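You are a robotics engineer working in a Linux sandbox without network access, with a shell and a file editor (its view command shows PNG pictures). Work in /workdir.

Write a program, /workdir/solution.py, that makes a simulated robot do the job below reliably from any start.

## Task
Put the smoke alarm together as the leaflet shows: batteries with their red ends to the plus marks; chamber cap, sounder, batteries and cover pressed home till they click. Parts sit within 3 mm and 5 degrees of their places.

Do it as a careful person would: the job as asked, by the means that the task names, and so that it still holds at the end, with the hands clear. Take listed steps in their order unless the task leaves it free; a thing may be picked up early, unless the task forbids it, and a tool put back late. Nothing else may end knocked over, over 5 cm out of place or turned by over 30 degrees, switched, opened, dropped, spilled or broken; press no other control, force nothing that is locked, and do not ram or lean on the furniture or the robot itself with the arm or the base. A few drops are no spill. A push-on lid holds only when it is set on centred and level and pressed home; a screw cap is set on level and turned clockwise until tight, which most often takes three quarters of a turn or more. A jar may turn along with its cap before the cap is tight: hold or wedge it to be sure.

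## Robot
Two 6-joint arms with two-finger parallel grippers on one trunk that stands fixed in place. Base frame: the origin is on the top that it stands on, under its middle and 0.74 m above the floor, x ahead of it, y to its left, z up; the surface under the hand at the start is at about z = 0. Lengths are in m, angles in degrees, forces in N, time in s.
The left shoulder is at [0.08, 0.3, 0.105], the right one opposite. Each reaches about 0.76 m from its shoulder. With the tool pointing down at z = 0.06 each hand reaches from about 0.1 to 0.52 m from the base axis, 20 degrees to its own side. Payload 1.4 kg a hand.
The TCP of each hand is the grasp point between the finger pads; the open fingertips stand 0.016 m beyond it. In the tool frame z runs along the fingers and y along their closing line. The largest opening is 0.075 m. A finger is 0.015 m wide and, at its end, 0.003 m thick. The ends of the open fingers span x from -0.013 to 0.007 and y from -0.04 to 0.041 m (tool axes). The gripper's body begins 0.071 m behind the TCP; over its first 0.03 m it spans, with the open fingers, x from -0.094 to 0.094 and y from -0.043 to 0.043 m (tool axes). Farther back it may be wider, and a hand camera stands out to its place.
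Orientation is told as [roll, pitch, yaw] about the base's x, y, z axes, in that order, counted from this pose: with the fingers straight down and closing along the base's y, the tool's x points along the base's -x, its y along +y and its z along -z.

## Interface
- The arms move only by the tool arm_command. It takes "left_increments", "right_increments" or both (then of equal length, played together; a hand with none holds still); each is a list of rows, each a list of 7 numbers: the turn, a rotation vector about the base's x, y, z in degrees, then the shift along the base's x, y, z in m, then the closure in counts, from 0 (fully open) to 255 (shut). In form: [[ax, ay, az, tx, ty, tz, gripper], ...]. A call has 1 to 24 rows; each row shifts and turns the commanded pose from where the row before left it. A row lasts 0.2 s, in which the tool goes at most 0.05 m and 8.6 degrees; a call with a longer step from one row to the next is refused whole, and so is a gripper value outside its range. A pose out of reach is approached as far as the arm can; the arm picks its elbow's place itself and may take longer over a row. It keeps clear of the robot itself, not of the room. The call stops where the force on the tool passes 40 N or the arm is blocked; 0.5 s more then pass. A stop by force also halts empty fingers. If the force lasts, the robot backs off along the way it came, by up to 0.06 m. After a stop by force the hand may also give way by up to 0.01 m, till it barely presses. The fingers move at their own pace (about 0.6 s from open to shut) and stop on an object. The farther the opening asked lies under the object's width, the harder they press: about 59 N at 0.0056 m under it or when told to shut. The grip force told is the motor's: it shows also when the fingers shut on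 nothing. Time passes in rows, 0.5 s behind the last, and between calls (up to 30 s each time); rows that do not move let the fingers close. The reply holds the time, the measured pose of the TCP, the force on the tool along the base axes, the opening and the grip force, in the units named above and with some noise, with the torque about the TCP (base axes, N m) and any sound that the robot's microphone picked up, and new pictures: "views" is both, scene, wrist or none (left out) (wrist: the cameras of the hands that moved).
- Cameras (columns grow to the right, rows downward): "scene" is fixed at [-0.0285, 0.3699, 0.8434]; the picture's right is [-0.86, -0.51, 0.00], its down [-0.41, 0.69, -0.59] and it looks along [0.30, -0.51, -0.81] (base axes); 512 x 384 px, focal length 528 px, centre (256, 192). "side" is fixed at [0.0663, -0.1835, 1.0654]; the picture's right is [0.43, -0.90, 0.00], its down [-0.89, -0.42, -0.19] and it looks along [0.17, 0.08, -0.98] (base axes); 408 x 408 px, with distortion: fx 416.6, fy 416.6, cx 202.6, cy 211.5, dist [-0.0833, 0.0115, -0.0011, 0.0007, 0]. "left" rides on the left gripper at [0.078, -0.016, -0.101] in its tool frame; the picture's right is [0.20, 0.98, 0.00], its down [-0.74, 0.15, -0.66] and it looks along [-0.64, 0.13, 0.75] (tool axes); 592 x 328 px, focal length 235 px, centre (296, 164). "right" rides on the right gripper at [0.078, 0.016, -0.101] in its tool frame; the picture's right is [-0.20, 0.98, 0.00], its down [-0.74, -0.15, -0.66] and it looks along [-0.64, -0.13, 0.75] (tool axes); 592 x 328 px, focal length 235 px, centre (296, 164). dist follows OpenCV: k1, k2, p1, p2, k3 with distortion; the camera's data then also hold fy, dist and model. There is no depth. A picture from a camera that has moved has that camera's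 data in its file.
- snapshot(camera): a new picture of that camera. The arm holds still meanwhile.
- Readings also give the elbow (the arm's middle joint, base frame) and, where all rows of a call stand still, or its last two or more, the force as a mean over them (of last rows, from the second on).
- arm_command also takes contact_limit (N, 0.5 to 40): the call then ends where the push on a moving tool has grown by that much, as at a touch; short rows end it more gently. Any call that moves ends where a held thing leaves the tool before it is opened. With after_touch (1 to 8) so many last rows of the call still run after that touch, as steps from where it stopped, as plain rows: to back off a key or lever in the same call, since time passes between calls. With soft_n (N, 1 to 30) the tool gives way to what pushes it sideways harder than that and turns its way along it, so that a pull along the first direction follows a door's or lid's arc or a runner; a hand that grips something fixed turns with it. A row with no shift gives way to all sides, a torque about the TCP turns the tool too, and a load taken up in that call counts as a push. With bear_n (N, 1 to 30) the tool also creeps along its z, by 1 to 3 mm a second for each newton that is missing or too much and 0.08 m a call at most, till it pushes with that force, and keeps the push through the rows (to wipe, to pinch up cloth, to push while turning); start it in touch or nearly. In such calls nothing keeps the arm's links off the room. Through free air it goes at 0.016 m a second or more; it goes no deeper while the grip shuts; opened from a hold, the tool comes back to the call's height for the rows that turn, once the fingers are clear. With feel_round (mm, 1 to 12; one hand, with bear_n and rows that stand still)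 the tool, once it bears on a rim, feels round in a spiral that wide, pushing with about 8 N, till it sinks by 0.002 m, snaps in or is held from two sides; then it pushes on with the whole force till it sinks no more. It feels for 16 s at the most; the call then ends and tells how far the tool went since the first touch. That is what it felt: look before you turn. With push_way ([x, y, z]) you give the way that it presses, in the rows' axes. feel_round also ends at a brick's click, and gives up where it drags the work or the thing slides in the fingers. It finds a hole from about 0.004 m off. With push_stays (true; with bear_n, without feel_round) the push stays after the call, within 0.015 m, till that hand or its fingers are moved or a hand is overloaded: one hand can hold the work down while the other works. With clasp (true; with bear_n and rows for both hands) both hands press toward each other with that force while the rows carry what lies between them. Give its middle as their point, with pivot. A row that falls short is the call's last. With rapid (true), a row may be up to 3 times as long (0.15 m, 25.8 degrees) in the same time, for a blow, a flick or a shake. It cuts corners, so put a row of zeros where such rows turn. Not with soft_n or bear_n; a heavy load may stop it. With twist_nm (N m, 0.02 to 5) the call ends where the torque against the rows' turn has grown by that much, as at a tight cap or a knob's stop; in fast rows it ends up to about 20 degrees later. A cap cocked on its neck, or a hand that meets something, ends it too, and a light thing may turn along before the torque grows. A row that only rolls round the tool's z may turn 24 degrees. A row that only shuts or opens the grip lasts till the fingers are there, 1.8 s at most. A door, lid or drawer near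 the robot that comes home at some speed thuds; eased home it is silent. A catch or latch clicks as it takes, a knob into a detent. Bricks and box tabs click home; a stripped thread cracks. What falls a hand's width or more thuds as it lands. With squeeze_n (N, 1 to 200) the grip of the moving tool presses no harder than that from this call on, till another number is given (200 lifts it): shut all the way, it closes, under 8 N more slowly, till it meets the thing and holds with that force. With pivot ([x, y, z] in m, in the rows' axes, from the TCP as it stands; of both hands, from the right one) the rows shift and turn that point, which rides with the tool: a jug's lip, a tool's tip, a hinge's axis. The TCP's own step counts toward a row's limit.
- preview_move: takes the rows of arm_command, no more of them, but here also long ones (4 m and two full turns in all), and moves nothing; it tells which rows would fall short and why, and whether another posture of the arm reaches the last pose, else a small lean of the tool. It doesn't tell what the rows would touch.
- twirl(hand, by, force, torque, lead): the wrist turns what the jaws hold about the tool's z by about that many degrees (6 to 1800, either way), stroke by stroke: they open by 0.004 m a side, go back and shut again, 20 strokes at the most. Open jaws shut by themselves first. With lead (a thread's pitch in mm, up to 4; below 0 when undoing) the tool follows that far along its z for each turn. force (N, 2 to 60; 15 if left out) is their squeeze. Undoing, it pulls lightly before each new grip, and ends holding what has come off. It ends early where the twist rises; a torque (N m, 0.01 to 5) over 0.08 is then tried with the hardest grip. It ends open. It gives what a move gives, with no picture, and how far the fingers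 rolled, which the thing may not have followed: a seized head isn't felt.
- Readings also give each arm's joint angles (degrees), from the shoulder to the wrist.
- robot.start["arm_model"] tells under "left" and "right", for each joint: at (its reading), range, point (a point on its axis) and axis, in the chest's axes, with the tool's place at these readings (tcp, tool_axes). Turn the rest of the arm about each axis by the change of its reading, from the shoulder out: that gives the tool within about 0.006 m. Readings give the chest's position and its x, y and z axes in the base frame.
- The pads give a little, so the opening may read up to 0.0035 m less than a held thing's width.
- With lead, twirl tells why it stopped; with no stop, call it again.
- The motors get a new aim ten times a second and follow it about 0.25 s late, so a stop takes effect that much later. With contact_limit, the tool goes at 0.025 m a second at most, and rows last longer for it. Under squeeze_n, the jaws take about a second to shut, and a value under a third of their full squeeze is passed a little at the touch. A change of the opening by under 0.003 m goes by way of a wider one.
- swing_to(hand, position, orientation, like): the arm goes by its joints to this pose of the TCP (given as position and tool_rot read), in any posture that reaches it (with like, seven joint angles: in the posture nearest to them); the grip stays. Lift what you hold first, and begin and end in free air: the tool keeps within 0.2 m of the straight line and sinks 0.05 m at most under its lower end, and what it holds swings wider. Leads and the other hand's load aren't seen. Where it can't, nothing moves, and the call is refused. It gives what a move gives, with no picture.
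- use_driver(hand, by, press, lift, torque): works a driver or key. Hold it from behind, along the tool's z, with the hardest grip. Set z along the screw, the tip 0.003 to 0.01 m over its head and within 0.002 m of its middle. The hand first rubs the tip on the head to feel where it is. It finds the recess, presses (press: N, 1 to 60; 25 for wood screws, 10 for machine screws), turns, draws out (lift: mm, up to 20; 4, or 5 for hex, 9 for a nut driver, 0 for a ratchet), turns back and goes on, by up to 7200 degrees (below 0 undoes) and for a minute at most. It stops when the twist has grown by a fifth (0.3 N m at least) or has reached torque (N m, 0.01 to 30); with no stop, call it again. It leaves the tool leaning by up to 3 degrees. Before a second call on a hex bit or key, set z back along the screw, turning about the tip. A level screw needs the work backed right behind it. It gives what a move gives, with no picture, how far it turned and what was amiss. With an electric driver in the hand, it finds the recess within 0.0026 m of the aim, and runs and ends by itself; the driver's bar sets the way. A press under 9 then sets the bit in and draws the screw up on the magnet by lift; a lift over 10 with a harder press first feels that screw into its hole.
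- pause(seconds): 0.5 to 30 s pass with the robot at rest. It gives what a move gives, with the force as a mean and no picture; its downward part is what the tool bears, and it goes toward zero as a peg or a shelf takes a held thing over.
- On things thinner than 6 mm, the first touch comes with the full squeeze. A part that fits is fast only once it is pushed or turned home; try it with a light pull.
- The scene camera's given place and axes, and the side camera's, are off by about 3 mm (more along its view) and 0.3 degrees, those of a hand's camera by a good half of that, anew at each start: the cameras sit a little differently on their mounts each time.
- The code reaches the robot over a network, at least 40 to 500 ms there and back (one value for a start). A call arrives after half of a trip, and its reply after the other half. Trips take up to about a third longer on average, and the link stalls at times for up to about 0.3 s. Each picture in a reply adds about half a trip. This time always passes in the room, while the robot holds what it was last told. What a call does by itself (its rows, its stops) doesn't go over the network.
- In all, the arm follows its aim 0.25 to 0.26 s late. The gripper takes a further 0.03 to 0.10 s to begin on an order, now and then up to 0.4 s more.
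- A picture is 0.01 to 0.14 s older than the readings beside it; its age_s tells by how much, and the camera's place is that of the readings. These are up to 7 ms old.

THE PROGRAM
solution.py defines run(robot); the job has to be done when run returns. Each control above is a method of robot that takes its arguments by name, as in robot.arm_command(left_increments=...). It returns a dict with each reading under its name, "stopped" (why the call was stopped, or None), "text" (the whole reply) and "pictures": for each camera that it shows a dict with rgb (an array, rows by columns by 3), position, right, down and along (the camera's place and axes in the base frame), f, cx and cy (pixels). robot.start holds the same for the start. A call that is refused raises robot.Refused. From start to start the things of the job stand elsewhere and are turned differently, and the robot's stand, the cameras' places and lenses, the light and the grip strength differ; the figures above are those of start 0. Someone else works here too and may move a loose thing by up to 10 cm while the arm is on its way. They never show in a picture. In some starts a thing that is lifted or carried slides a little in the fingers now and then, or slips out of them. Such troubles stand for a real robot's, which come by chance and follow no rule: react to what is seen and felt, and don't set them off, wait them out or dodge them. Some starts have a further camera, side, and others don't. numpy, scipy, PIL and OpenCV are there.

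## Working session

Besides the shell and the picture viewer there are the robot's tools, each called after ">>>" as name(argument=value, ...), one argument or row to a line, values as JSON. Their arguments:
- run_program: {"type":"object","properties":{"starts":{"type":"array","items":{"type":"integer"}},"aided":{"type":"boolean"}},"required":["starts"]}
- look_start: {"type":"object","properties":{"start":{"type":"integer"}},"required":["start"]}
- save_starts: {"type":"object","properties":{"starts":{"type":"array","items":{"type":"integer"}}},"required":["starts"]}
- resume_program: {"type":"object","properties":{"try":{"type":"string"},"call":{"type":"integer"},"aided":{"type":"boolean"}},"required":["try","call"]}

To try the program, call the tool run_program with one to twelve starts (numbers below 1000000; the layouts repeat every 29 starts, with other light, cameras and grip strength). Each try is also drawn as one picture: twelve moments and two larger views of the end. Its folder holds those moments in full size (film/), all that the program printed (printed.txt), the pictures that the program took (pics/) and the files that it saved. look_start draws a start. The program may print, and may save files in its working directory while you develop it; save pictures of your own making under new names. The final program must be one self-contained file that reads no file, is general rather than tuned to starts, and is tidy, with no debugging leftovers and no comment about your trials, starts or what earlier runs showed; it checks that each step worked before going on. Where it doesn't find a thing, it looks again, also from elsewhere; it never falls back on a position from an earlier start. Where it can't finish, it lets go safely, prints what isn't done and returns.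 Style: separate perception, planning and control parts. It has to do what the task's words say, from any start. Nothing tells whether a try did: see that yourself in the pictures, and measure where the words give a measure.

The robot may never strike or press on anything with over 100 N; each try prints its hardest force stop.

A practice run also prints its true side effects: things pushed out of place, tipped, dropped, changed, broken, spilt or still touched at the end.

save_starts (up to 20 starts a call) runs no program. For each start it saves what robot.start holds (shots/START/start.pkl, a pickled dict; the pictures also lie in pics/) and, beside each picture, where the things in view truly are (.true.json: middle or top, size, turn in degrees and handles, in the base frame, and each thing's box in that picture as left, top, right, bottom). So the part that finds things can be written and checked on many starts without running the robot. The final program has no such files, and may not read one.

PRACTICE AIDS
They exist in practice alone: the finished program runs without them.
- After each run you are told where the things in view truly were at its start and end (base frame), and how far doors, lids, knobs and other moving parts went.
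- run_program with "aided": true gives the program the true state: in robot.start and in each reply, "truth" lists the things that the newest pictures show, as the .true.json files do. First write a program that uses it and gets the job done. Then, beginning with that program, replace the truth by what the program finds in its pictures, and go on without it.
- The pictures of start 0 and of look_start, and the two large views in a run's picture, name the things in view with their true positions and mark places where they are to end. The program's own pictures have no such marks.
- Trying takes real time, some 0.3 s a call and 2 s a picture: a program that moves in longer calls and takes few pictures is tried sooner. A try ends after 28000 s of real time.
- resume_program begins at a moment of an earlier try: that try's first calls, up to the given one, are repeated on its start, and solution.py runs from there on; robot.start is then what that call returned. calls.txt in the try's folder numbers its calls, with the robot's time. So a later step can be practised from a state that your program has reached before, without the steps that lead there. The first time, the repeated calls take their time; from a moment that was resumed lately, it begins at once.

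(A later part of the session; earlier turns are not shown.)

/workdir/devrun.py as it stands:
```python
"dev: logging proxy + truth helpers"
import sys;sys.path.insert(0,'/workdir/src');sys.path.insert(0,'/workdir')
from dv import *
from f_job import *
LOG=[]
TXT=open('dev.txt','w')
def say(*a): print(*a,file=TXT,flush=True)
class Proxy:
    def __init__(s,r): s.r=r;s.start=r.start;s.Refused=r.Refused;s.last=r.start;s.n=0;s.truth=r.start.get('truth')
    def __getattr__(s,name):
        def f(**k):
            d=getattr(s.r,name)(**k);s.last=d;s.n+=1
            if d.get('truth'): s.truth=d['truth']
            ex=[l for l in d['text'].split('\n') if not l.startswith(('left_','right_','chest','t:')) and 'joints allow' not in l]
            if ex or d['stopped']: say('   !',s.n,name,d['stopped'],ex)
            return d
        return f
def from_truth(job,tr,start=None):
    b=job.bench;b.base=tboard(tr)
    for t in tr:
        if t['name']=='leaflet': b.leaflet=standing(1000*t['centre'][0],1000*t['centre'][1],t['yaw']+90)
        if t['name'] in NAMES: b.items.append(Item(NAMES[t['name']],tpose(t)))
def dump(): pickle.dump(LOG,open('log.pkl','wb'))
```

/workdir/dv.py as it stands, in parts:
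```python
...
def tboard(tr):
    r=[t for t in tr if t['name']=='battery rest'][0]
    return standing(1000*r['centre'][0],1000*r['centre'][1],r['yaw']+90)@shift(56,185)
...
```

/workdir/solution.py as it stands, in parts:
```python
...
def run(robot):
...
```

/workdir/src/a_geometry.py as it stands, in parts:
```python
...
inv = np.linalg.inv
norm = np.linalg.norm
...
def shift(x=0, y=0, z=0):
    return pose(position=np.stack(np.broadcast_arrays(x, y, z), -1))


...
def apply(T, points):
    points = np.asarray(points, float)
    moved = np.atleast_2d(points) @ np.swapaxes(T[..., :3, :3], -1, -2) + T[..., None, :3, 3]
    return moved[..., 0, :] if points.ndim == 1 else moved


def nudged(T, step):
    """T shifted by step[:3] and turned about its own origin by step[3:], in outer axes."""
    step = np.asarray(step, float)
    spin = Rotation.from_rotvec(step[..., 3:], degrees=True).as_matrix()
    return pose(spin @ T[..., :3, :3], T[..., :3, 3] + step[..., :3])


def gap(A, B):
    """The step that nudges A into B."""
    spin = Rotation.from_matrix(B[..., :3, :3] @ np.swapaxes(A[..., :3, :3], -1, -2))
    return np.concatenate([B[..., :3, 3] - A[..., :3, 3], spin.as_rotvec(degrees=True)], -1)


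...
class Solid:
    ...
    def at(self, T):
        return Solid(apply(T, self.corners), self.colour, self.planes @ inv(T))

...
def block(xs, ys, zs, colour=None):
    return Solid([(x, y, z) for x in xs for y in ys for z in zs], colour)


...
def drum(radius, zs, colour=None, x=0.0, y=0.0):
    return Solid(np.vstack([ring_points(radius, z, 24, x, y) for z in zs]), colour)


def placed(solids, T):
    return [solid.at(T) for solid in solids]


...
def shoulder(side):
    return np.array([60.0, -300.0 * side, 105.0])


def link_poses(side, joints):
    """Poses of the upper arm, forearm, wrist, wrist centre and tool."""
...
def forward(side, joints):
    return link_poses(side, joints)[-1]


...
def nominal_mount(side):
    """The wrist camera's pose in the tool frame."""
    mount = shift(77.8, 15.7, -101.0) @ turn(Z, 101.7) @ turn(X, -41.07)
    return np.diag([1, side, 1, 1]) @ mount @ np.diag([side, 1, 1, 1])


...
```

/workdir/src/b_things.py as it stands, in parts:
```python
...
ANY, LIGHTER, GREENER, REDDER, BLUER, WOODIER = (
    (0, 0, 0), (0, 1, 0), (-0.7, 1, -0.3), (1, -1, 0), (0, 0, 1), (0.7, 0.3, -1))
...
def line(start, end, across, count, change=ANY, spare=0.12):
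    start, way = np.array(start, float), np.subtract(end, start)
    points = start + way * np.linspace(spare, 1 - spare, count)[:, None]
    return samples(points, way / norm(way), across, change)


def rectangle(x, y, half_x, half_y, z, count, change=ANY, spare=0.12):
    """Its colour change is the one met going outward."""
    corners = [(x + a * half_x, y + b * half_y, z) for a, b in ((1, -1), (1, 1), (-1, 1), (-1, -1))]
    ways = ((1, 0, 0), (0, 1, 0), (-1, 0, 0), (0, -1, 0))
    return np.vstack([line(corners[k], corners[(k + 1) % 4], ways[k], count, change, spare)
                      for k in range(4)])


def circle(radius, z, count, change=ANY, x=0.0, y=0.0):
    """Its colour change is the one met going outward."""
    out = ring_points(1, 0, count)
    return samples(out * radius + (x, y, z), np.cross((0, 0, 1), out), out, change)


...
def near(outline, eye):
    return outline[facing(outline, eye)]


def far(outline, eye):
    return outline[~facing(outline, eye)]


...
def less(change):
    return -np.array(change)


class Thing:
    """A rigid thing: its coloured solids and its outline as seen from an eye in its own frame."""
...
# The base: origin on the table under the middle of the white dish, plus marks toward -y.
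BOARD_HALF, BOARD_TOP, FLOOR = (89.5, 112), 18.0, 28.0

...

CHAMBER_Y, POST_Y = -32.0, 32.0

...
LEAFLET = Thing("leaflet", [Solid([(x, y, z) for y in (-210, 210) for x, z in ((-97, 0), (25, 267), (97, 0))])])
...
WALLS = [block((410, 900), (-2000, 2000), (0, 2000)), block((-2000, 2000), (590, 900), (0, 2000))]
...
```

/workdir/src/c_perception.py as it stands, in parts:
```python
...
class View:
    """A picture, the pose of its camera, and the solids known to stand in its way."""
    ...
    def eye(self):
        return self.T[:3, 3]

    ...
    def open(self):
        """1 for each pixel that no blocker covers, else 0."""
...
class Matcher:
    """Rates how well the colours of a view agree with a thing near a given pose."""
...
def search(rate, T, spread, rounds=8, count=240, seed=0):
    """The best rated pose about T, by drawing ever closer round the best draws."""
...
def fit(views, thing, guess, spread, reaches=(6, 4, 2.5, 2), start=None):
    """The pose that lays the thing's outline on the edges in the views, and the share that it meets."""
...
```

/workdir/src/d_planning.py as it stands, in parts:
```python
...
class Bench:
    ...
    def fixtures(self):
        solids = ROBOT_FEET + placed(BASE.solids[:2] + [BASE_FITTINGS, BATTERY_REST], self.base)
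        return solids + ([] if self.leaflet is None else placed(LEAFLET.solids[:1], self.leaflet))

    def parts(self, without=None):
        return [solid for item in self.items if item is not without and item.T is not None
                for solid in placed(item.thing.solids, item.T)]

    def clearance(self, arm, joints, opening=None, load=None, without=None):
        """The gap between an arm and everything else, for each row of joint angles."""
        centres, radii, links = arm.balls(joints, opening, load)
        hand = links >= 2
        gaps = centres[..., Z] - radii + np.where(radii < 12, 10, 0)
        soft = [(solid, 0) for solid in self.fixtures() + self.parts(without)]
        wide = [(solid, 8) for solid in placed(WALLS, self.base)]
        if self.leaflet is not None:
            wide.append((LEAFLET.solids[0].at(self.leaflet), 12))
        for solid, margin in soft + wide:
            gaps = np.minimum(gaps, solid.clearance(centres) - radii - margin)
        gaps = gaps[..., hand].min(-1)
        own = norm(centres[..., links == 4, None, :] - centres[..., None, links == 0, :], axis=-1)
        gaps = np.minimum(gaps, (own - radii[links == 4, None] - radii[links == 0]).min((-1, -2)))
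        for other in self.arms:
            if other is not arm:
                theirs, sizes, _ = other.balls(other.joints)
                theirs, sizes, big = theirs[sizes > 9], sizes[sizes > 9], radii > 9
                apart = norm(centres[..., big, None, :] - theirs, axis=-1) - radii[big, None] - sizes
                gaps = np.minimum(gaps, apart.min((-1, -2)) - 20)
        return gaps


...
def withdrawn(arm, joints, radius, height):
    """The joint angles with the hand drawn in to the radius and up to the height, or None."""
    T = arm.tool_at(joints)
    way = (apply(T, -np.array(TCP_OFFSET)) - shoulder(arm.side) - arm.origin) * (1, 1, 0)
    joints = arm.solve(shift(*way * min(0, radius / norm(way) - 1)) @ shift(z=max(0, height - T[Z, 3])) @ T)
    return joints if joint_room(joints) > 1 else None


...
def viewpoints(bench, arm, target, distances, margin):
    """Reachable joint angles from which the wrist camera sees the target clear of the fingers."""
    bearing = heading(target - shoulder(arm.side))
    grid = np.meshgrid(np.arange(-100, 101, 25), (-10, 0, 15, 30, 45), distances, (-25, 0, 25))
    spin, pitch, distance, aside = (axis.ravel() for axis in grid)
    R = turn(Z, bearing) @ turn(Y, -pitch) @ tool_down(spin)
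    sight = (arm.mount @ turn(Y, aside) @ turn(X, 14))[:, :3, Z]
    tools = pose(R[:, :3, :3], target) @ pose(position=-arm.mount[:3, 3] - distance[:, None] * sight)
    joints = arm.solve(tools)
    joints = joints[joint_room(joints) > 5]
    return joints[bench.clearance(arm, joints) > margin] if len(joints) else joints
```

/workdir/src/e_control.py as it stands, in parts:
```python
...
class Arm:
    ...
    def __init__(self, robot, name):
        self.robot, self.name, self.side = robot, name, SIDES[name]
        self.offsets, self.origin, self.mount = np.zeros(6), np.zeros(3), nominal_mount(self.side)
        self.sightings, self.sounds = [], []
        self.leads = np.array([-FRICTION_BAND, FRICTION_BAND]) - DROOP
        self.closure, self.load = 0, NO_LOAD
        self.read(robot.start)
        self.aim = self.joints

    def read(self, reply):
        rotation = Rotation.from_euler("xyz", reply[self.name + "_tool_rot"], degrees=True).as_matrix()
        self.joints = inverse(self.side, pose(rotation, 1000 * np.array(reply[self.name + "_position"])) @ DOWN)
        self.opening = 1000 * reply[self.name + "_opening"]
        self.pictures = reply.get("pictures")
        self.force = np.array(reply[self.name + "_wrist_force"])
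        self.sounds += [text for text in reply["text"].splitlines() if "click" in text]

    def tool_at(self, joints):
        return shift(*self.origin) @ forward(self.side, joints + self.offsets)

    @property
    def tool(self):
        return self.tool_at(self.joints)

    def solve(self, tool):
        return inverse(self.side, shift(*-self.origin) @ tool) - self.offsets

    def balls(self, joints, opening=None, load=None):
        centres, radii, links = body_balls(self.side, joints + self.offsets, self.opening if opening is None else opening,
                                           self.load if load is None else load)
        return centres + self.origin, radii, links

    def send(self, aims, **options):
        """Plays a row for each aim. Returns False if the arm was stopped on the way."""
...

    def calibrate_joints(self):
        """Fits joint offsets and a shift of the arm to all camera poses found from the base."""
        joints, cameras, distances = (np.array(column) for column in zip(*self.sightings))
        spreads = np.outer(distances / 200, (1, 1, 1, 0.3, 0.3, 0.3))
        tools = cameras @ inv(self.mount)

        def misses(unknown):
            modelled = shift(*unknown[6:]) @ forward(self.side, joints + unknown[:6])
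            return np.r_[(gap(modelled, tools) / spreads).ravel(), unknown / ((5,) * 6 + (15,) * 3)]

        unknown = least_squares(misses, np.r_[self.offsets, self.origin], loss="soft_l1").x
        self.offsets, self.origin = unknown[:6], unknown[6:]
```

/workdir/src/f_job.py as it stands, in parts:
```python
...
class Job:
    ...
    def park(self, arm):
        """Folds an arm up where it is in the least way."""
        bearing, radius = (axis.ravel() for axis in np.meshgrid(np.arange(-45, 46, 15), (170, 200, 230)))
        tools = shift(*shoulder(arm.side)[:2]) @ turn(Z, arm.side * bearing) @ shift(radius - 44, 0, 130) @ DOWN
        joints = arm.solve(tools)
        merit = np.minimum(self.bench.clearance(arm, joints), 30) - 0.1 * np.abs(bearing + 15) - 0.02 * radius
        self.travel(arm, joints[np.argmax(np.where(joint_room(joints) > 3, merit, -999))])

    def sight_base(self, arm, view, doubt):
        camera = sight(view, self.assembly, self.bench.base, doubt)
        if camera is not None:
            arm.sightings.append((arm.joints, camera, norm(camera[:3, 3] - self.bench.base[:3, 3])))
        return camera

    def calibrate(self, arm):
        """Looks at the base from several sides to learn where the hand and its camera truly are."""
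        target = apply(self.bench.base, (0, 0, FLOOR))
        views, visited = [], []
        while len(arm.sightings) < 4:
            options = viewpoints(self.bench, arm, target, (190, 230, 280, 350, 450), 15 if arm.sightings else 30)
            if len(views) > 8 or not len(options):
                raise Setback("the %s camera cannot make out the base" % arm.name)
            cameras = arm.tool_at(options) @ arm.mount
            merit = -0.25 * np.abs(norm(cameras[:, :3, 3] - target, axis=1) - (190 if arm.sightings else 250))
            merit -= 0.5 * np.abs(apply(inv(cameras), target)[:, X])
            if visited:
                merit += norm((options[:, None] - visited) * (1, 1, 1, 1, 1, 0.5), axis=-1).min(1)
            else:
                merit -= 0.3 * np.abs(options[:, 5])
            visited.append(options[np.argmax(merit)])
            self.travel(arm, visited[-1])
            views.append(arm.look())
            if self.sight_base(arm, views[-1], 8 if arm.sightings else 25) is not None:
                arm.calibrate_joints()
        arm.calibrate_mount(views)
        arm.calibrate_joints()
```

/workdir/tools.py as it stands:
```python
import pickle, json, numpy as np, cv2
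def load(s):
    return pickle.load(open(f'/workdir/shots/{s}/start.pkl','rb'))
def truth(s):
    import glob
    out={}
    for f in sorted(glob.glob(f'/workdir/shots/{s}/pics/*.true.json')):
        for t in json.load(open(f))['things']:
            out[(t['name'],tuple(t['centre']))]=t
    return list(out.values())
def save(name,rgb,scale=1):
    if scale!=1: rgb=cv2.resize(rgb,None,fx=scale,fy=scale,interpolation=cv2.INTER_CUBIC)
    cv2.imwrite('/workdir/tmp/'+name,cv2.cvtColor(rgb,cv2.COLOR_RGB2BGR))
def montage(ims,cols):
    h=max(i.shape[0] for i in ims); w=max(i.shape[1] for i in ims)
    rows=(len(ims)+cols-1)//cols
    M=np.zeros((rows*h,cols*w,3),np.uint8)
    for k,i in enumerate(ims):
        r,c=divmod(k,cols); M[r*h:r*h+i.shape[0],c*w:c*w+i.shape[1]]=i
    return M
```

```bash
cd /workdir; cat runs/008_start4/dev.txt; head -30 runs/008_start10/dev.txt
```

```text
left cal [0.06 0.64 0.74 3.53 0.52 1.71] [14.49  1.43  5.31] [-2.58 -0.33  4.6  -0.05  0.03  0.09] 11
   [ 10.19 -24.22 127.24  40.26  55.97 -43.79] [ 3.04  4.4   2.57 -0.49 -0.77 -0.53]
   [105.08 -22.2  111.15  63.73 109.51 -12.46] [-6.99  8.84  1.92  0.61  0.63  0.13]
   [ 27.59  16.41  52.85  79.68  73.32 -57.74] [-1.69  5.8   7.3  -0.21 -0.64 -0.07]
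   ! 18 arm_command stopped in row 11 (left hand): the arm was blocked (forearm on something outside); the commanded pose is now the measured one ['the left forearm leant on something, up to 24 N', 'stops so far: 1', 'stopped in row 11 (left hand): the arm was blocked (forearm on something outside); the commanded pose is now the measured one']
the left arm was stopped on its way
   ! 19 arm_command None ['stops so far: 1']
   ! 20 arm_command None ['stops so far: 1']
   [ 86.51   3.86  61.46  81.78 102.71  69.91] [-8.01  2.99  5.87  0.36  0.62 -0.02]
   ! 21 arm_command None ['stops so far: 1']
   ! 22 arm_command None ['stops so far: 1']
   [  63.7    46.18   30.67   81.04   89.33 -100.19] [ 1.06  2.41 -0.14 -0.43  0.03  0.15]
   ! 23 arm_command None ['stops so far: 1']
   ! 24 arm_command None ['stops so far: 1']
   [ 38.82  -6.56 124.25  14.06  73.64 -18.28] [ 1.71  2.5   2.83  0.19 -0.28 -0.37]
   ! 25 arm_command None ['stops so far: 1']
   ! 26 arm_command None ['stops so far: 1']
   [ 90.51 -11.18 138.63   5.6  109.09 -31.1 ] None
   ! 27 arm_command None ['stops so far: 1']
   ! 28 arm_command None ['stops so far: 1']
   [  55.6    -3.27   85.88   76.63   86.89 -107.97] [-2.04  4.86  4.26 -0.39 -0.35  0.16]
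   ! 29 arm_command None ['stops so far: 1']
   ! 30 arm_command None ['stops so far: 1']
   ! 31 arm_command None ['stops so far: 1']
   [ 76.6  -23.12 120.54  49.01  97.61  86.27] [-6.62  4.66  5.74  0.06  0.62 -0.14]
left cal [-0.32  1.38 -0.6   4.    0.2   1.37] [10.62  5.21  4.85]
   ! 32 arm_command None ['stops so far: 1']
   ! 33 arm_command None ['stops so far: 1']
   ! 34 arm_command None ['stops so far: 1']
   ! 35 arm_command None ['stops so far: 1']
   ! 36 arm_command None ['stops so far: 1']
right cal [ 0.2  -0.21  0.92 -0.48  0.69 -1.66] [-1.5   0.12  5.68] [-1.83  0.38  2.44  0.04 -0.05 -0.09] 11
   [ 13.41 -17.37 124.22  39.55  56.95 -37.83] None
   [ 97.54 -21.28 111.42  63.54 105.68 -16.95] [-7.42 -3.44  3.49 -0.25  0.4  -0.08]
   [ 37.34  26.64  31.49  78.95  71.9  -92.07] [-0.89 -3.8  10.39  0.15 -0.73  0.15]
   [ 53.07 -32.91 119.65  63.06  84.66  43.56] [ -1.03 -11.24   8.24   0.69   0.13   0.78]
   [ 35.88   7.1   86.05  58.65  76.54 -21.97] [-0.21 -3.12  5.62  0.3  -0.43  0.03]
   [81.88  6.5  62.17 81.9  98.71 68.8 ] [-6.94  0.07  7.15  0.15  0.43  0.08]
   [  51.56  -21.35  123.77   47.61   83.89 -108.16] [-0.3  -3.98  5.64  0.18 -0.32  0.05]
   [ 77.84  -9.86 141.49   3.53  99.62 112.47] [-7.77 -5.35  7.42 -0.14  0.43  0.54]
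   [  54.42    2.95   81.92   79.42   86.99 -106.39] [ 0.44 -2.87  5.06  0.51 -0.27 -0.26]
   [ 89.04   1.95 118.73  17.57 107.57  -3.8 ] None
right cal [ 0.02  1.45 -1.05 -0.25  0.46 -1.82] [-6.72 -7.41  7.85]
```

```bash
cd /workdir; sed -i "s/'chest','t:'))/'chest','t:','stops so far'))/" devrun.py; cat > t.py <<'E'
from dv import *
def grav(side,q):
    # gravity torque proxies for J2..J5
    L=link_poses(side,q);pts=[apply(L[0],(0,0,130)),apply(L[1],(120,0,50)),apply(L[2],(50,0,-50)),apply(L[4],(-40,0,-90))];m=[1.2,1.0,.7,.8]
    o=[]
    for k,(T,ax) in enumerate(((L[0],1),(L[1],1),(L[2],1),(L[3],0))):
        o.append(sum(mm*(np.cross(p-T[:,:3,3],(0,0,-1))*T[:,:3,ax]).sum(1) for p,mm in list(zip(pts,m))[k:])*9.81/1000)
    return np.array(o).T
for run in('008_start4','008_start10'):
  for d in pickle.load(open(f'runs/{run}/log.pkl','rb')):
    side=SIDES[d['h']];q,C,D=(np.array(c) for c in zip(*d['S']));tools=C@inv(d['mount']);g=grav(side,q)
    sp=np.outer(D/200,(1,1,1,.3,.3,.3))
    for name,n in(('off+t',9),('+tilt',11),('+grav',15),('+tool',21),('+tool only',21)):
        def mis(u):
            u=np.r_[u,np.zeros(21-n)]
            if name=='+tool only':u[9:15]=0
            qq=q+u[:6];qq[:,1:5]+=g*u[11:15]*(1,1,1,-side)
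            B=shift(*shoulder(side));T=nudged(B,[*u[6:9],u[9],u[10],0])@inv(B)@forward(side,qq)@nudged(np.eye(4),u[15:21])
            return gap(T@d['mount'],C)
        pr=np.array([5]*6+[15]*3+[1,1]+[.3,.3,1,1]+[3,3,3,3,3,3])[:n]
        r=least_squares(lambda u:np.r_[(mis(u)/sp).ravel(),u/pr],np.zeros(n),loss='soft_l1');m=mis(r.x)
        print(run,d['h'],name,np.sqrt((m**2).mean(0)),'|',r.x)
    print(np.c_[D,m])
E
python t.py
```

```text
008_start4 left off+t [2.58 3.08 2.66 0.33 0.36 0.27] | [-0.26  1.51 -0.86  4.12  0.25  1.45 10.49  5.65  4.74]
008_start4 left +tilt [2.19 3.05 2.8  0.26 0.25 0.21] | [-0.12  1.31 -0.76  4.04 -0.21  1.87 12.98  7.1   5.21  0.48 -0.47]
008_start4 left +grav [2.16 2.78 2.34 0.32 0.25 0.22] | [-0.09  1.09 -2.58  3.69 -0.24  1.91 13.44  6.74  4.25  0.31 -0.58  0.04  0.28  0.55  0.37]
008_start4 left +tool [1.79 2.23 2.38 0.25 0.22 0.21] | [-0.08  1.13 -2.67  3.88 -0.37  2.02 15.71  4.76 -0.19  0.37 -0.78  0.05  0.22  0.72  0.43  2.54 -0.98 -3.53  0.02  0.21  0.05]
008_start4 left +tool only [2.4  2.75 2.65 0.31 0.33 0.26] | [-0.18  1.72 -1.42  4.45  0.28  1.62 12.62  3.7  -0.15 -0.    0.   -0.   -0.    0.   -0.    2.07 -0.95 -4.48 -0.05  0.17  0.14]
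[[250.74   0.92  -0.75   0.44   0.24   0.05   0.56]
 [247.62   1.88   0.64  -0.93   0.47  -0.03  -0.06]
 [258.    -0.94  -0.45  -1.4    0.09  -0.12  -0.14]
 [220.27   0.42  -1.71  -0.36  -0.1   -0.25   0.12]
 [512.61   3.33  -0.27  -2.4   -0.51  -0.56  -0.51]
 [522.36  -3.01   6.    -0.7    0.53   0.57   0.11]
 [527.17  -1.04   0.43   6.72  -0.16  -0.47  -0.06]
 [534.91  -3.36   1.31   5.13   0.39   0.38   0.1 ]
 [295.38  -0.28  -1.04   0.23  -0.21   0.13   0.16]
 [361.26   1.27   0.48   1.26   0.18  -0.16  -0.32]
 [450.79  -4.59   3.24   0.94  -0.15  -0.22   0.16]
 [446.45  -2.86   6.04   0.87   0.19   0.39   0.02]]
008_start10 right off+t [1.96 3.88 3.68 0.26 0.32 0.29] | [ 0.11  1.42 -1.14 -0.18  0.53 -1.74 -6.64 -7.55  7.33]
008_start10 right +tilt [1.97 3.83 3.24 0.25 0.21 0.28] | [ 0.2   1.06 -1.23 -0.19  0.17 -1.35 -4.81 -9.13  7.62 -0.66 -0.25]
008_start10 right +grav [2.09 3.7  2.44 0.26 0.23 0.28] | [ 0.16  0.45 -2.55 -0.14  0.17 -1.4  -4.1  -7.17  7.67 -0.37 -0.35  0.07  0.3  -0.09  0.35]
008_start10 right +tool [2.   4.09 2.47 0.23 0.18 0.25] | [ 0.02  0.34 -2.48 -0.17  0.08 -0.96 -4.22 -5.98  7.27 -0.43 -0.32  0.06  0.28  0.03  0.36  1.31  0.32  0.11 -0.01  0.14 -0.59]
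008_start10 right +tool only [1.82 4.25 3.7  0.25 0.25 0.24] | [-0.02  1.31 -1.17 -0.09  0.42 -1.27 -6.54 -6.14  6.45 -0.    0.   -0.   -0.    0.   -0.    1.28  0.2  -0.33  0.04  0.2  -0.61]
[[250.41   2.06   1.9    0.09   0.04   0.05  -0.16]
 [250.02   2.32  -0.41  -1.45  -0.36   0.06   0.1 ]
 [256.71  -1.25   1.5   -1.57  -0.05  -0.35  -0.04]
 [242.1    0.6    0.69  -0.5   -0.17   0.11  -0.32]
 [520.51  -1.55  -2.17  -1.42  -0.2    0.33  -0.08]
 [535.49  -1.07   1.53  10.86   0.02  -0.44   0.18]
 [525.99   2.23 -11.53   0.33   0.53  -0.01   0.61]
 [440.9   -0.81   0.19   2.46   0.24  -0.38  -0.04]
 [530.07  -1.84   0.18   4.86   0.06   0.15  -0.08]
 [442.55  -1.12  -1.98  -0.49  -0.05  -0.11   0.04]
 [375.84  -3.75  -8.01   2.39  -0.36   0.29   0.28]
 [448.1   -0.49  -1.58   1.81   0.25  -0.12  -0.27]]
```

```bash
cd /workdir; python - <<'E'
s=open('t.py').read()
s=s.replace("return gap(T@d['mount'],C)","return gap(T@d['mount']@inv(C)@BB,BB)").replace("    sp=np","    BB=tboard(truth(int(run.split('start')[1])))@shift(z=25)\n    sp=np").replace("(1,1,1,.3,.3,.3))","(.6,.6,.6,.2,.2,.2))")
open('t.py','w').write(s)
E
python t.py
```

```text
008_start4 left off+t [3.47 4.09 2.33 0.3  0.34 0.26] | [-0.56  1.23  0.03  3.52  0.02  1.23 10.15  4.55  6.3 ]
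008_start4 left +tilt [3.   3.49 2.08 0.27 0.18 0.21] | [-0.21  0.69 -0.08  3.61 -0.31  1.84 13.06  6.53  6.64  0.88 -0.36]
008_start4 left +grav [2.72 3.55 1.22 0.28 0.18 0.22] | [-0.23  0.68 -2.87  3.69 -0.4   1.86 12.92  6.9   3.97  1.   -0.39  0.01  0.32  0.63  0.18]
008_start4 left +tool [1.71 3.   1.48 0.19 0.14 0.23] | [-0.39  1.16 -2.97  4.08 -0.6   1.95 14.06  4.21 -0.6   0.67 -0.74  0.02  0.23  0.74  0.76  2.76 -1.13 -3.09  0.01  0.17  0.17]
008_start4 left +tool only [1.83 4.1  2.32 0.22 0.34 0.27] | [-0.99  1.62 -0.95  4.14 -0.35  1.16  9.42  1.09  1.26  0.    0.    0.    0.    0.   -0.    2.5  -0.87 -4.35 -0.14  0.16  0.25]
[[250.74   1.7    0.12   0.05   0.3   -0.19   0.49]
 [247.62   0.76   1.24  -2.15   0.5   -0.09  -0.01]
 [258.    -0.73  -1.17  -0.85  -0.    -0.23  -0.09]
 [220.27   0.28  -1.88  -0.23  -0.    -0.68   0.02]
 [512.61   1.46  -1.26   0.79  -0.2   -0.3   -0.66]
 [522.36  -3.27   9.1   -3.26   0.23   0.34   0.  ]
 [527.17   1.13   0.37   5.59   0.19  -0.45  -0.15]
 [534.91  -3.62   5.17   3.8    0.14   0.08   0.04]
 [295.38  -1.74  -1.37   0.69   0.02  -0.26   0.08]
 [361.26   0.81  -0.39   0.39   0.29  -0.08  -0.36]
 [450.79  -0.98   4.37   1.11   0.17  -0.58   0.07]
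 [446.45  -2.08   7.95   0.5    0.04   0.06  -0.02]]
008_start10 right off+t [2.9  3.   3.29 0.21 0.35 0.28] | [-0.26  1.66 -0.88 -0.63  0.2  -1.95 -7.79 -7.64  9.87]
008_start10 right +tilt [2.8  2.71 2.89 0.21 0.18 0.29] | [-0.14  1.27 -1.1  -0.52 -0.25 -1.45 -5.9  -9.35  9.66 -0.83 -0.52]
008_start10 right +grav [2.73 2.7  1.24 0.25 0.19 0.3 ] | [ -0.08   1.35  -5.26   0.35  -0.25  -1.37  -5.38 -10.07   7.    -0.91  -0.53  -0.02   0.59  -0.15  -0.25]
008_start10 right +tool [2.02 3.21 1.35 0.2  0.17 0.28] | [-0.25  1.43 -4.98  0.21 -0.28 -1.07 -5.99 -8.02  5.72 -0.61 -0.62 -0.02  0.53  0.18 -0.1   1.61  0.14  0.1  -0.12  0.11 -0.49]
008_start10 right +tool only [1.91 3.61 3.53 0.19 0.31 0.25] | [-0.48  1.39 -1.   -0.28  0.05 -1.41 -7.31 -4.08  6.23  0.   -0.    0.    0.   -0.   -0.    1.9   0.27 -2.19  0.01  0.14 -0.71]
[[250.41   1.35   2.07   0.5   -0.05  -0.15  -0.12]
 [250.02   0.38  -0.42  -2.14  -0.32  -0.1    0.08]
 [256.71  -0.79   1.65  -0.74  -0.04  -0.4    0.02]
 [242.1    0.63   0.67  -0.57  -0.22   0.01  -0.32]
 [520.51  -1.76  -3.66  -2.4   -0.08   0.07  -0.03]
 [535.49  -0.16   1.77   9.44  -0.09  -0.54   0.17]
 [525.99  -0.81  -7.81   3.04   0.4   -0.15   0.68]
 [440.9    0.89   0.95   3.07  -0.    -0.51   0.01]
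 [530.07  -2.05  -1.17   4.77   0.09  -0.02  -0.01]
 [442.55  -1.1   -2.55  -1.21  -0.13  -0.34   0.07]
 [375.84  -5.42  -7.8    0.29  -0.28   0.23   0.34]
 [448.1    1.14  -1.2    2.51   0.13  -0.45  -0.17]]
```

```bash
cd /workdir; cat > t.py <<'E'
from dv import *
def grav(side,q):
    L=link_poses(side,q);pts=[apply(L[0],(0,0,130)),apply(L[1],(120,0,50)),apply(L[2],(50,0,-50)),apply(L[4],(-40,0,-90))];m=[1.2,1.0,.7,.8]
    o=[]
    for k,(T,ax) in enumerate(((L[0],1),(L[1],1),(L[2],1),(L[3],0))):
        o.append(sum(mm*(np.cross(p-T[:,:3,3],(0,0,-1))*T[:,:3,ax]).sum(1) for p,mm in list(zip(pts,m))[k:])*9.81/1000)
    return np.array(o).T
GR=dict(off=[5]*6,t=[15]*3,tilt=[1,1],grav=[.3,.3,1,1],tool=[3,3,3,3,3,3],scale=[2],depth=[2])
for run in('008_start4','008_start10'):
  for d in pickle.load(open(f'runs/{run}/log.pkl','rb')):
    side=SIDES[d['h']];q,C,D=(np.array(c) for c in zip(*d['S']));g=grav(side,q)
    BB=tboard(truth(int(run.split('start')[1])))@shift(z=25);S=inv(C)@BB
    sp=np.outer(D/200,(.6,.6,.6,.2,.2,.2))
    for use in('off t scale','off t depth','off t depth tilt','off t depth grav','off t depth grav tilt','off t depth grav tilt tool'):
        use=use.split()
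        def un(u):
            P={k:np.zeros(len(v)) for k,v in GR.items()};i=0
            for k in use: P[k]=u[i:i+len(GR[k])];i+=len(GR[k])
            return P
        def mis(u):
            P=un(u);qq=q+P['off'];qq[:,1:5]+=g*P['grav']*(1,1,1,-side)
            B=shift(*shoulder(side));T=nudged(B,[*P['t'],*P['tilt'],0])@inv(B)@forward(side,qq)@nudged(np.eye(4),P['tool'])
            S2=S.copy();S2[:,:3,3]*=(1+P['scale']/100+P['depth']/100*D/400)[:,None]
            return gap(T@d['mount']@S2,BB)
        pr=np.concatenate([GR[k] for k in use])
        r=least_squares(lambda u:np.r_[(mis(u)/sp).ravel(),u/pr],np.zeros(len(pr)),loss='soft_l1');m=mis(r.x)
        print(run,d['h'],np.sqrt((m**2).mean(0)),'|',*[f'{k}{v}' for k,v in un(r.x).items() if k in use])
E
python t.py
```

```text
008_start4 left [0.88 2.59 1.19 0.29 0.44 0.24] | off[-0.61  1.06 -0.65  4.45 -0.19  1.29] t[12.99 -1.08 -1.72] scale[-2.41]
008_start4 left [1.18 2.61 1.59 0.32 0.41 0.25] | off[-0.46  0.78 -0.29  4.32 -0.07  1.4 ] t[13.38 -0.45 -0.39] depth[-1.88]
008_start4 left [1.08 1.88 0.88 0.25 0.18 0.21] | off[-0.14  0.22 -0.1   4.2  -0.41  1.97] t[16.41  1.15  0.55] tilt[ 0.87 -0.53] depth[-1.81]
008_start4 left [1.19 2.65 1.54 0.31 0.41 0.24] | off[-0.46  0.79  0.59  3.93 -0.06  1.39] t[13.33 -0.44 -0.12] grav[-0.   -0.13  0.27 -0.15] depth[-1.92]
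008_start4 left [1.11 1.8  0.81 0.25 0.17 0.19] | off[-0.16 -0.06 -0.01  3.99 -0.42  1.96] t[16.35  1.21  0.44] tilt[ 1.09 -0.41] grav[ 0.01 -0.03  0.24 -0.54] depth[-1.81]
008_start4 left [1.19 1.52 0.66 0.2  0.14 0.2 ] | off[-0.25  0.08 -0.32  3.68 -0.5   1.73] t[15.67  2.2   2.39] tilt[ 0.83 -0.62] grav[ 0.02  0.01  0.61 -0.03] tool[ 1.36 -0.56  2.05  0.    0.13 -0.17] depth[-1.45]
008_start10 right [1.59 2.03 1.8  0.2  0.37 0.28] | off[-0.38  0.66  0.46 -0.94  0.12 -2.04] t[-3.71  2.23  5.85] scale[-2.52]
008_start10 right [1.81 1.62 1.74 0.21 0.37 0.28] | off[-0.25  0.61  0.93 -1.38  0.2  -1.93] t[-3.91 -0.04  9.18] depth[-1.75]
008_start10 right [1.62 1.5  1.41 0.21 0.21 0.29] | off[-0.18  0.28  0.81 -1.26 -0.15 -1.58] t[-2.78 -0.98  8.83] tilt[-0.61 -0.46] depth[-1.64]
008_start10 right [1.61 1.58 1.8  0.21 0.36 0.28] | off[-0.24 -0.09  1.65 -1.65  0.21 -1.93] t[-3.05  1.65  8.21] grav[ 0.04 -0.07  0.31 -0.23] depth[-1.83]
008_start10 right [1.48 1.54 1.31 0.17 0.2  0.28] | off[-0.2  -0.65  1.12 -1.42 -0.15 -1.6 ] t[-2.13  0.49  7.96] tilt[-0.88 -0.31] grav[ 0.03 -0.01  0.26 -0.53] depth[-1.67]
008_start10 right [1.55 1.85 0.94 0.14 0.21 0.28] | off[-0.23 -0.53  0.78 -1.37 -0.16 -1.25] t[-2.21  0.52  7.64] tilt[-0.74 -0.43] grav[ 0.04  0.02  0.35 -0.33] tool[ 0.56 -0.11  0.19 -0.12  0.04 -0.36] depth[-1.53]
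```

```bash
cd /workdir; cat > t2.py <<'E'
from dv import *
out=[]
for s in range(40):
    st=load(s);B=tboard(truth(s))
    for cam in('scene','side'):
        v=View(st['pictures'][cam]);M=Matcher(v,BASE,B)
        S,sc=search(M,B,(4,4,0,0,0,1),4,100)
        if sc<.6: continue
        T,sh=fit([v],BASE,S,(30,30,30,.3,.3,2),(3,2,2,1.5))
        if sh>.8:
            d=norm(apply(T,(0,0,20))-v.eye)/norm(apply(B,(0,0,20))-v.eye)
            T2,_=fit([v],BASE,S,(5,5,.01,.01,.01,2),(3,2,2,1.5))
            out.append([d*100-100,norm(B[:3,3]-v.eye),*gap(B,T2)[[0,1,5]]])
out=np.array(out);print(len(out),out.mean(0),np.median(out,0),out.std(0))
E
python t2.py
```

```text
38 [   1.98 1187.86   -1.73    0.25    0.06] [   1.9  1137.81   -1.84    0.4     0.05] [  0.37 190.25   4.24   4.77   0.42]
```

```bash
cd /workdir; python - <<'E'
p='/workdir/src/b_things.py';s=open(p).read()
a=s.index('BOARD_HALF, BOARD_TOP');b=s.index('CHAMBER_Y, POST_Y')
s=s[:a]+'''BOARD_HALF, BOARD_TOP, FLOOR, RIM, BAY_X = (87.5, 109.5), 18.0, 27.7, 30.8, 44.0


def base_outline(eye):
    rim = circle(66.9, RIM, 90, less(BLUER))
    steepness = ((rim[:, :3] - eye) * rim[:, 6:9]).sum(1) / (eye[Z] - RIM)
    edges = [far(rectangle(0, 0, *BOARD_HALF, BOARD_TOP, 36, less(WOODIER), 0.04), eye),
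             near(rectangle(0, 0, *BOARD_HALF, 0.4, 16, less(WOODIER), 0.04), eye),
             rim[steepness > 0.45], circle(71.2, 19.9, 90, WOODIER)]
    for x in (-BAY_X, BAY_X):
        strip = np.vstack([rectangle(x, -10, 5.8, 6, FLOOR, 5, LIGHTER), rectangle(x, 5, 5.8, 9, FLOOR, 7, LIGHTER)])
        plus = rectangle(np.copysign(38.27, x), -36.45, 5.3, 5.3, FLOOR, 5, LIGHTER)
        edges += [strip[strip[:, 6] != 0], plus, line((x - 6, -3.1, FLOOR), (x + 6, -3.1, FLOOR), (0, -1, 0), 5, REDDER)]
    return np.vstack(edges)


BASE = Thing("base", [block((-87.5, 87.5), (-109.5, 109.5), (0, BOARD_TOP), "wood"),
                      drum(69, (BOARD_TOP, FLOOR - 0.2), "white")]
             + [block((x - 10, x + 10), (y - 3, y + 3), (FLOOR, 40)) for x in (-BAY_X, BAY_X) for y in (-17.6, 17.6)]
             + [block((x - 6, x + 6), (y - 2, y + 2), (FLOOR, 45)) for x in (-BAY_X, BAY_X) for y in (-26.5, 26.5)]
             + [block((x - 6, x + 6), (-15, 15), (FLOOR - 1, FLOOR)) for x in (-BAY_X, BAY_X)], base_outline)

'''+s[b:]
open(p,'w').write(s)

p='/workdir/src/e_control.py';s=open(p).read()
s=s.replace("self.offsets, self.origin, self.mount = np.zeros(6), np.zeros(3), nominal_mount(self.side)","self.errors, self.stand, self.mount = np.zeros(11), np.eye(4), nominal_mount(self.side)")
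s=s.replace('''    def tool_at(self, joints):
        return shift(*self.origin) @ forward''','''    @property
    def offsets(self):
        return self.errors[:6]

    def tool_at(self, joints):
        return self.stand @ forward''').replace("shift(*-self.origin) @ tool","inv(self.stand) @ tool").replace("return centres + self.origin, radii","return apply(self.stand, centres), radii")
a=s.index('    def calibrate_joints')
s=s[:a]+'''    def calibrate_joints(self, base):
        """Fits joint offsets, and a shift and tilt of the whole arm, to all sightings of the base."""
        joints, seen = (np.array(column) for column in zip(*self.sightings))
        spreads = np.outer(norm(seen[:, :3, 3], axis=1) / 200, (0.6, 0.6, 0.6, 0.2, 0.2, 0.2))
        foot = shift(*shoulder(self.side))

        def misses(errors):
            self.errors, self.stand = errors, nudged(foot, np.r_[errors[6:], 0]) @ inv(foot)
            return np.r_[(gap(self.tool_at(joints) @ self.mount @ seen, base) / spreads).ravel(),
                         errors / (2, 2, 2, 4, 4, 4, 10, 10, 10, 0.8, 0.8)]

        misses(least_squares(misses, self.errors, loss="soft_l1").x)
'''
open(p,'w').write(s)

p='/workdir/src/f_job.py';s=open(p).read()
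s=s.replace("arm.sightings.append((arm.joints, camera, norm(camera[:3, 3] - self.bench.base[:3, 3])))","arm.sightings.append((arm.joints, inv(camera) @ self.bench.base))").replace("calibrate_joints()","calibrate_joints(self.bench.base)")
open(p,'w').write(s)

p='/workdir/src/d_planning.py';s=open(p).read()
s=s.replace(" - shoulder(arm.side) - arm.origin)"," - shoulder(arm.side))")
a=s.index('        hand = links >= 2');b=s.index('        own = norm')
s=s[:a]+'''        gaps = centres[..., Z] - radii + np.where(radii < 12, 10, 0)
        gaps[..., 0] = np.inf
        wide = [(solid, 8) for solid in placed(WALLS, self.base)]
        if self.leaflet is not None:
            wide.append((LEAFLET.solids[0].at(self.leaflet), 12))
        for solid, margin in wide:
            gaps[..., 1:] = np.minimum(gaps[..., 1:], solid.clearance(centres[..., 1:, :]) - radii[1:] - margin)
        gaps, hand = gaps.min(-1), links >= 2
        for solid in self.fixtures() + self.parts(without):
            gaps = np.minimum(gaps, (solid.clearance(centres[..., hand, :]) - radii[hand]).min(-1))
'''+s[b:]
open(p,'w').write(s)
E
cat > t.py <<'E'
from dv import *
from f_job import *
import devrun
class Fake:
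    def __init__(s,k): s.start=load(k)
for k in (4,10,0,1,2,3,5,7,9,12,15):
    job=Job(Fake(k));devrun.from_truth(job,truth(k));b=job.bench
    for a in b.arms:
        def follow(w,a=a): a.joints=w[-1];a.aim=w[-1]
        a.follow=follow
        c0=b.clearance(a,a.joints);t=time.time()
        try: job.park(a);print(k,b.base[:2,3],a.name,c0.round(),'park',a.joints.round(),b.clearance(a,a.joints).round(),round(time.time()-t,1))
        except Setback as e: print(k,a.name,c0,e)
E
python t.py
```

```text
4 [ 321. -190.] left 30.0 park [ 15.  -9. 112.  77.  90.  -0.] 29.0 0.1
4 [ 321. -190.] right 66.0 park [-15.  -9. 112.  77.  90.   0.] 29.0 0.1
10 [321. 210.] left 36.0 park [-15.  -9. 112.  77.  90.   0.] 29.0 0.1
10 [321. 210.] right 66.0 park [-15.  -9. 112.  77.  90.   0.] 29.0 0.1
0 left 24.457848350102836 no free way for the left arm
0 [290.78 -48.59] right 81.0 park [-15.  -9. 112.  77.  90.   0.] 29.0 0.1
1 [321. -90.] left 53.0 park [-15.  -9. 112.  77.  90.   0.] 29.0 0.1
1 [321. -90.] right 63.0 park [-15.  -9. 112.  77.  90.   0.] 29.0 0.1
2 [321. -90.] left 84.0 park [-15.  -9. 112.  77.  90.   0.] 29.0 0.1
2 [321. -90.] right 6.0 park [-15.  -9. 112.  77.  90.   0.] 29.0 0.1
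3 [ 333.31 -285.4 ] left -85.0 park [ -0.  -9. 112.  77.  90.   0.] -100.0 0.1
3 [ 333.31 -285.4 ] right 58.0 park [-15.  -9. 112.  77.  90.   0.] 29.0 0.1
5 [321. 210.] left 82.0 park [-15.  -9. 112.  77.  90.   0.] 29.0 0.1
5 [321. 210.] right 72.0 park [-15.  -9. 112.  77.  90.   0.] 29.0 0.1
7 [321. 210.] left 58.0 park [-15.  -9. 112.  77.  90.   0.] 29.0 0.1
7 [321. 210.] right 49.0 park [-15.  -9. 112.  77.  90.   0.] 29.0 0.1
9 [321. -90.] left 83.0 park [-15.  -9. 112.  77.  90.   0.] 29.0 0.1
9 [321. -90.] right 48.0 park [-15.  -9. 112.  77.  90.   0.] 29.0 0.1
12 [ 221. -190.] left 30.0 park [ 15.  -9. 112.  77.  90.  -0.] 29.0 0.1
12 [ 221. -190.] right -18.0 park [-15.  -9. 112.  77.  90.   0.] 29.0 0.1
15 [321. -90.] left 72.0 park [-15.  -9. 112.  77.  90.   0.] 29.0 0.1
15 [321. -90.] right 23.0 park [-15.  -9. 112.  77.  90.   0.] 29.0 0.1
```

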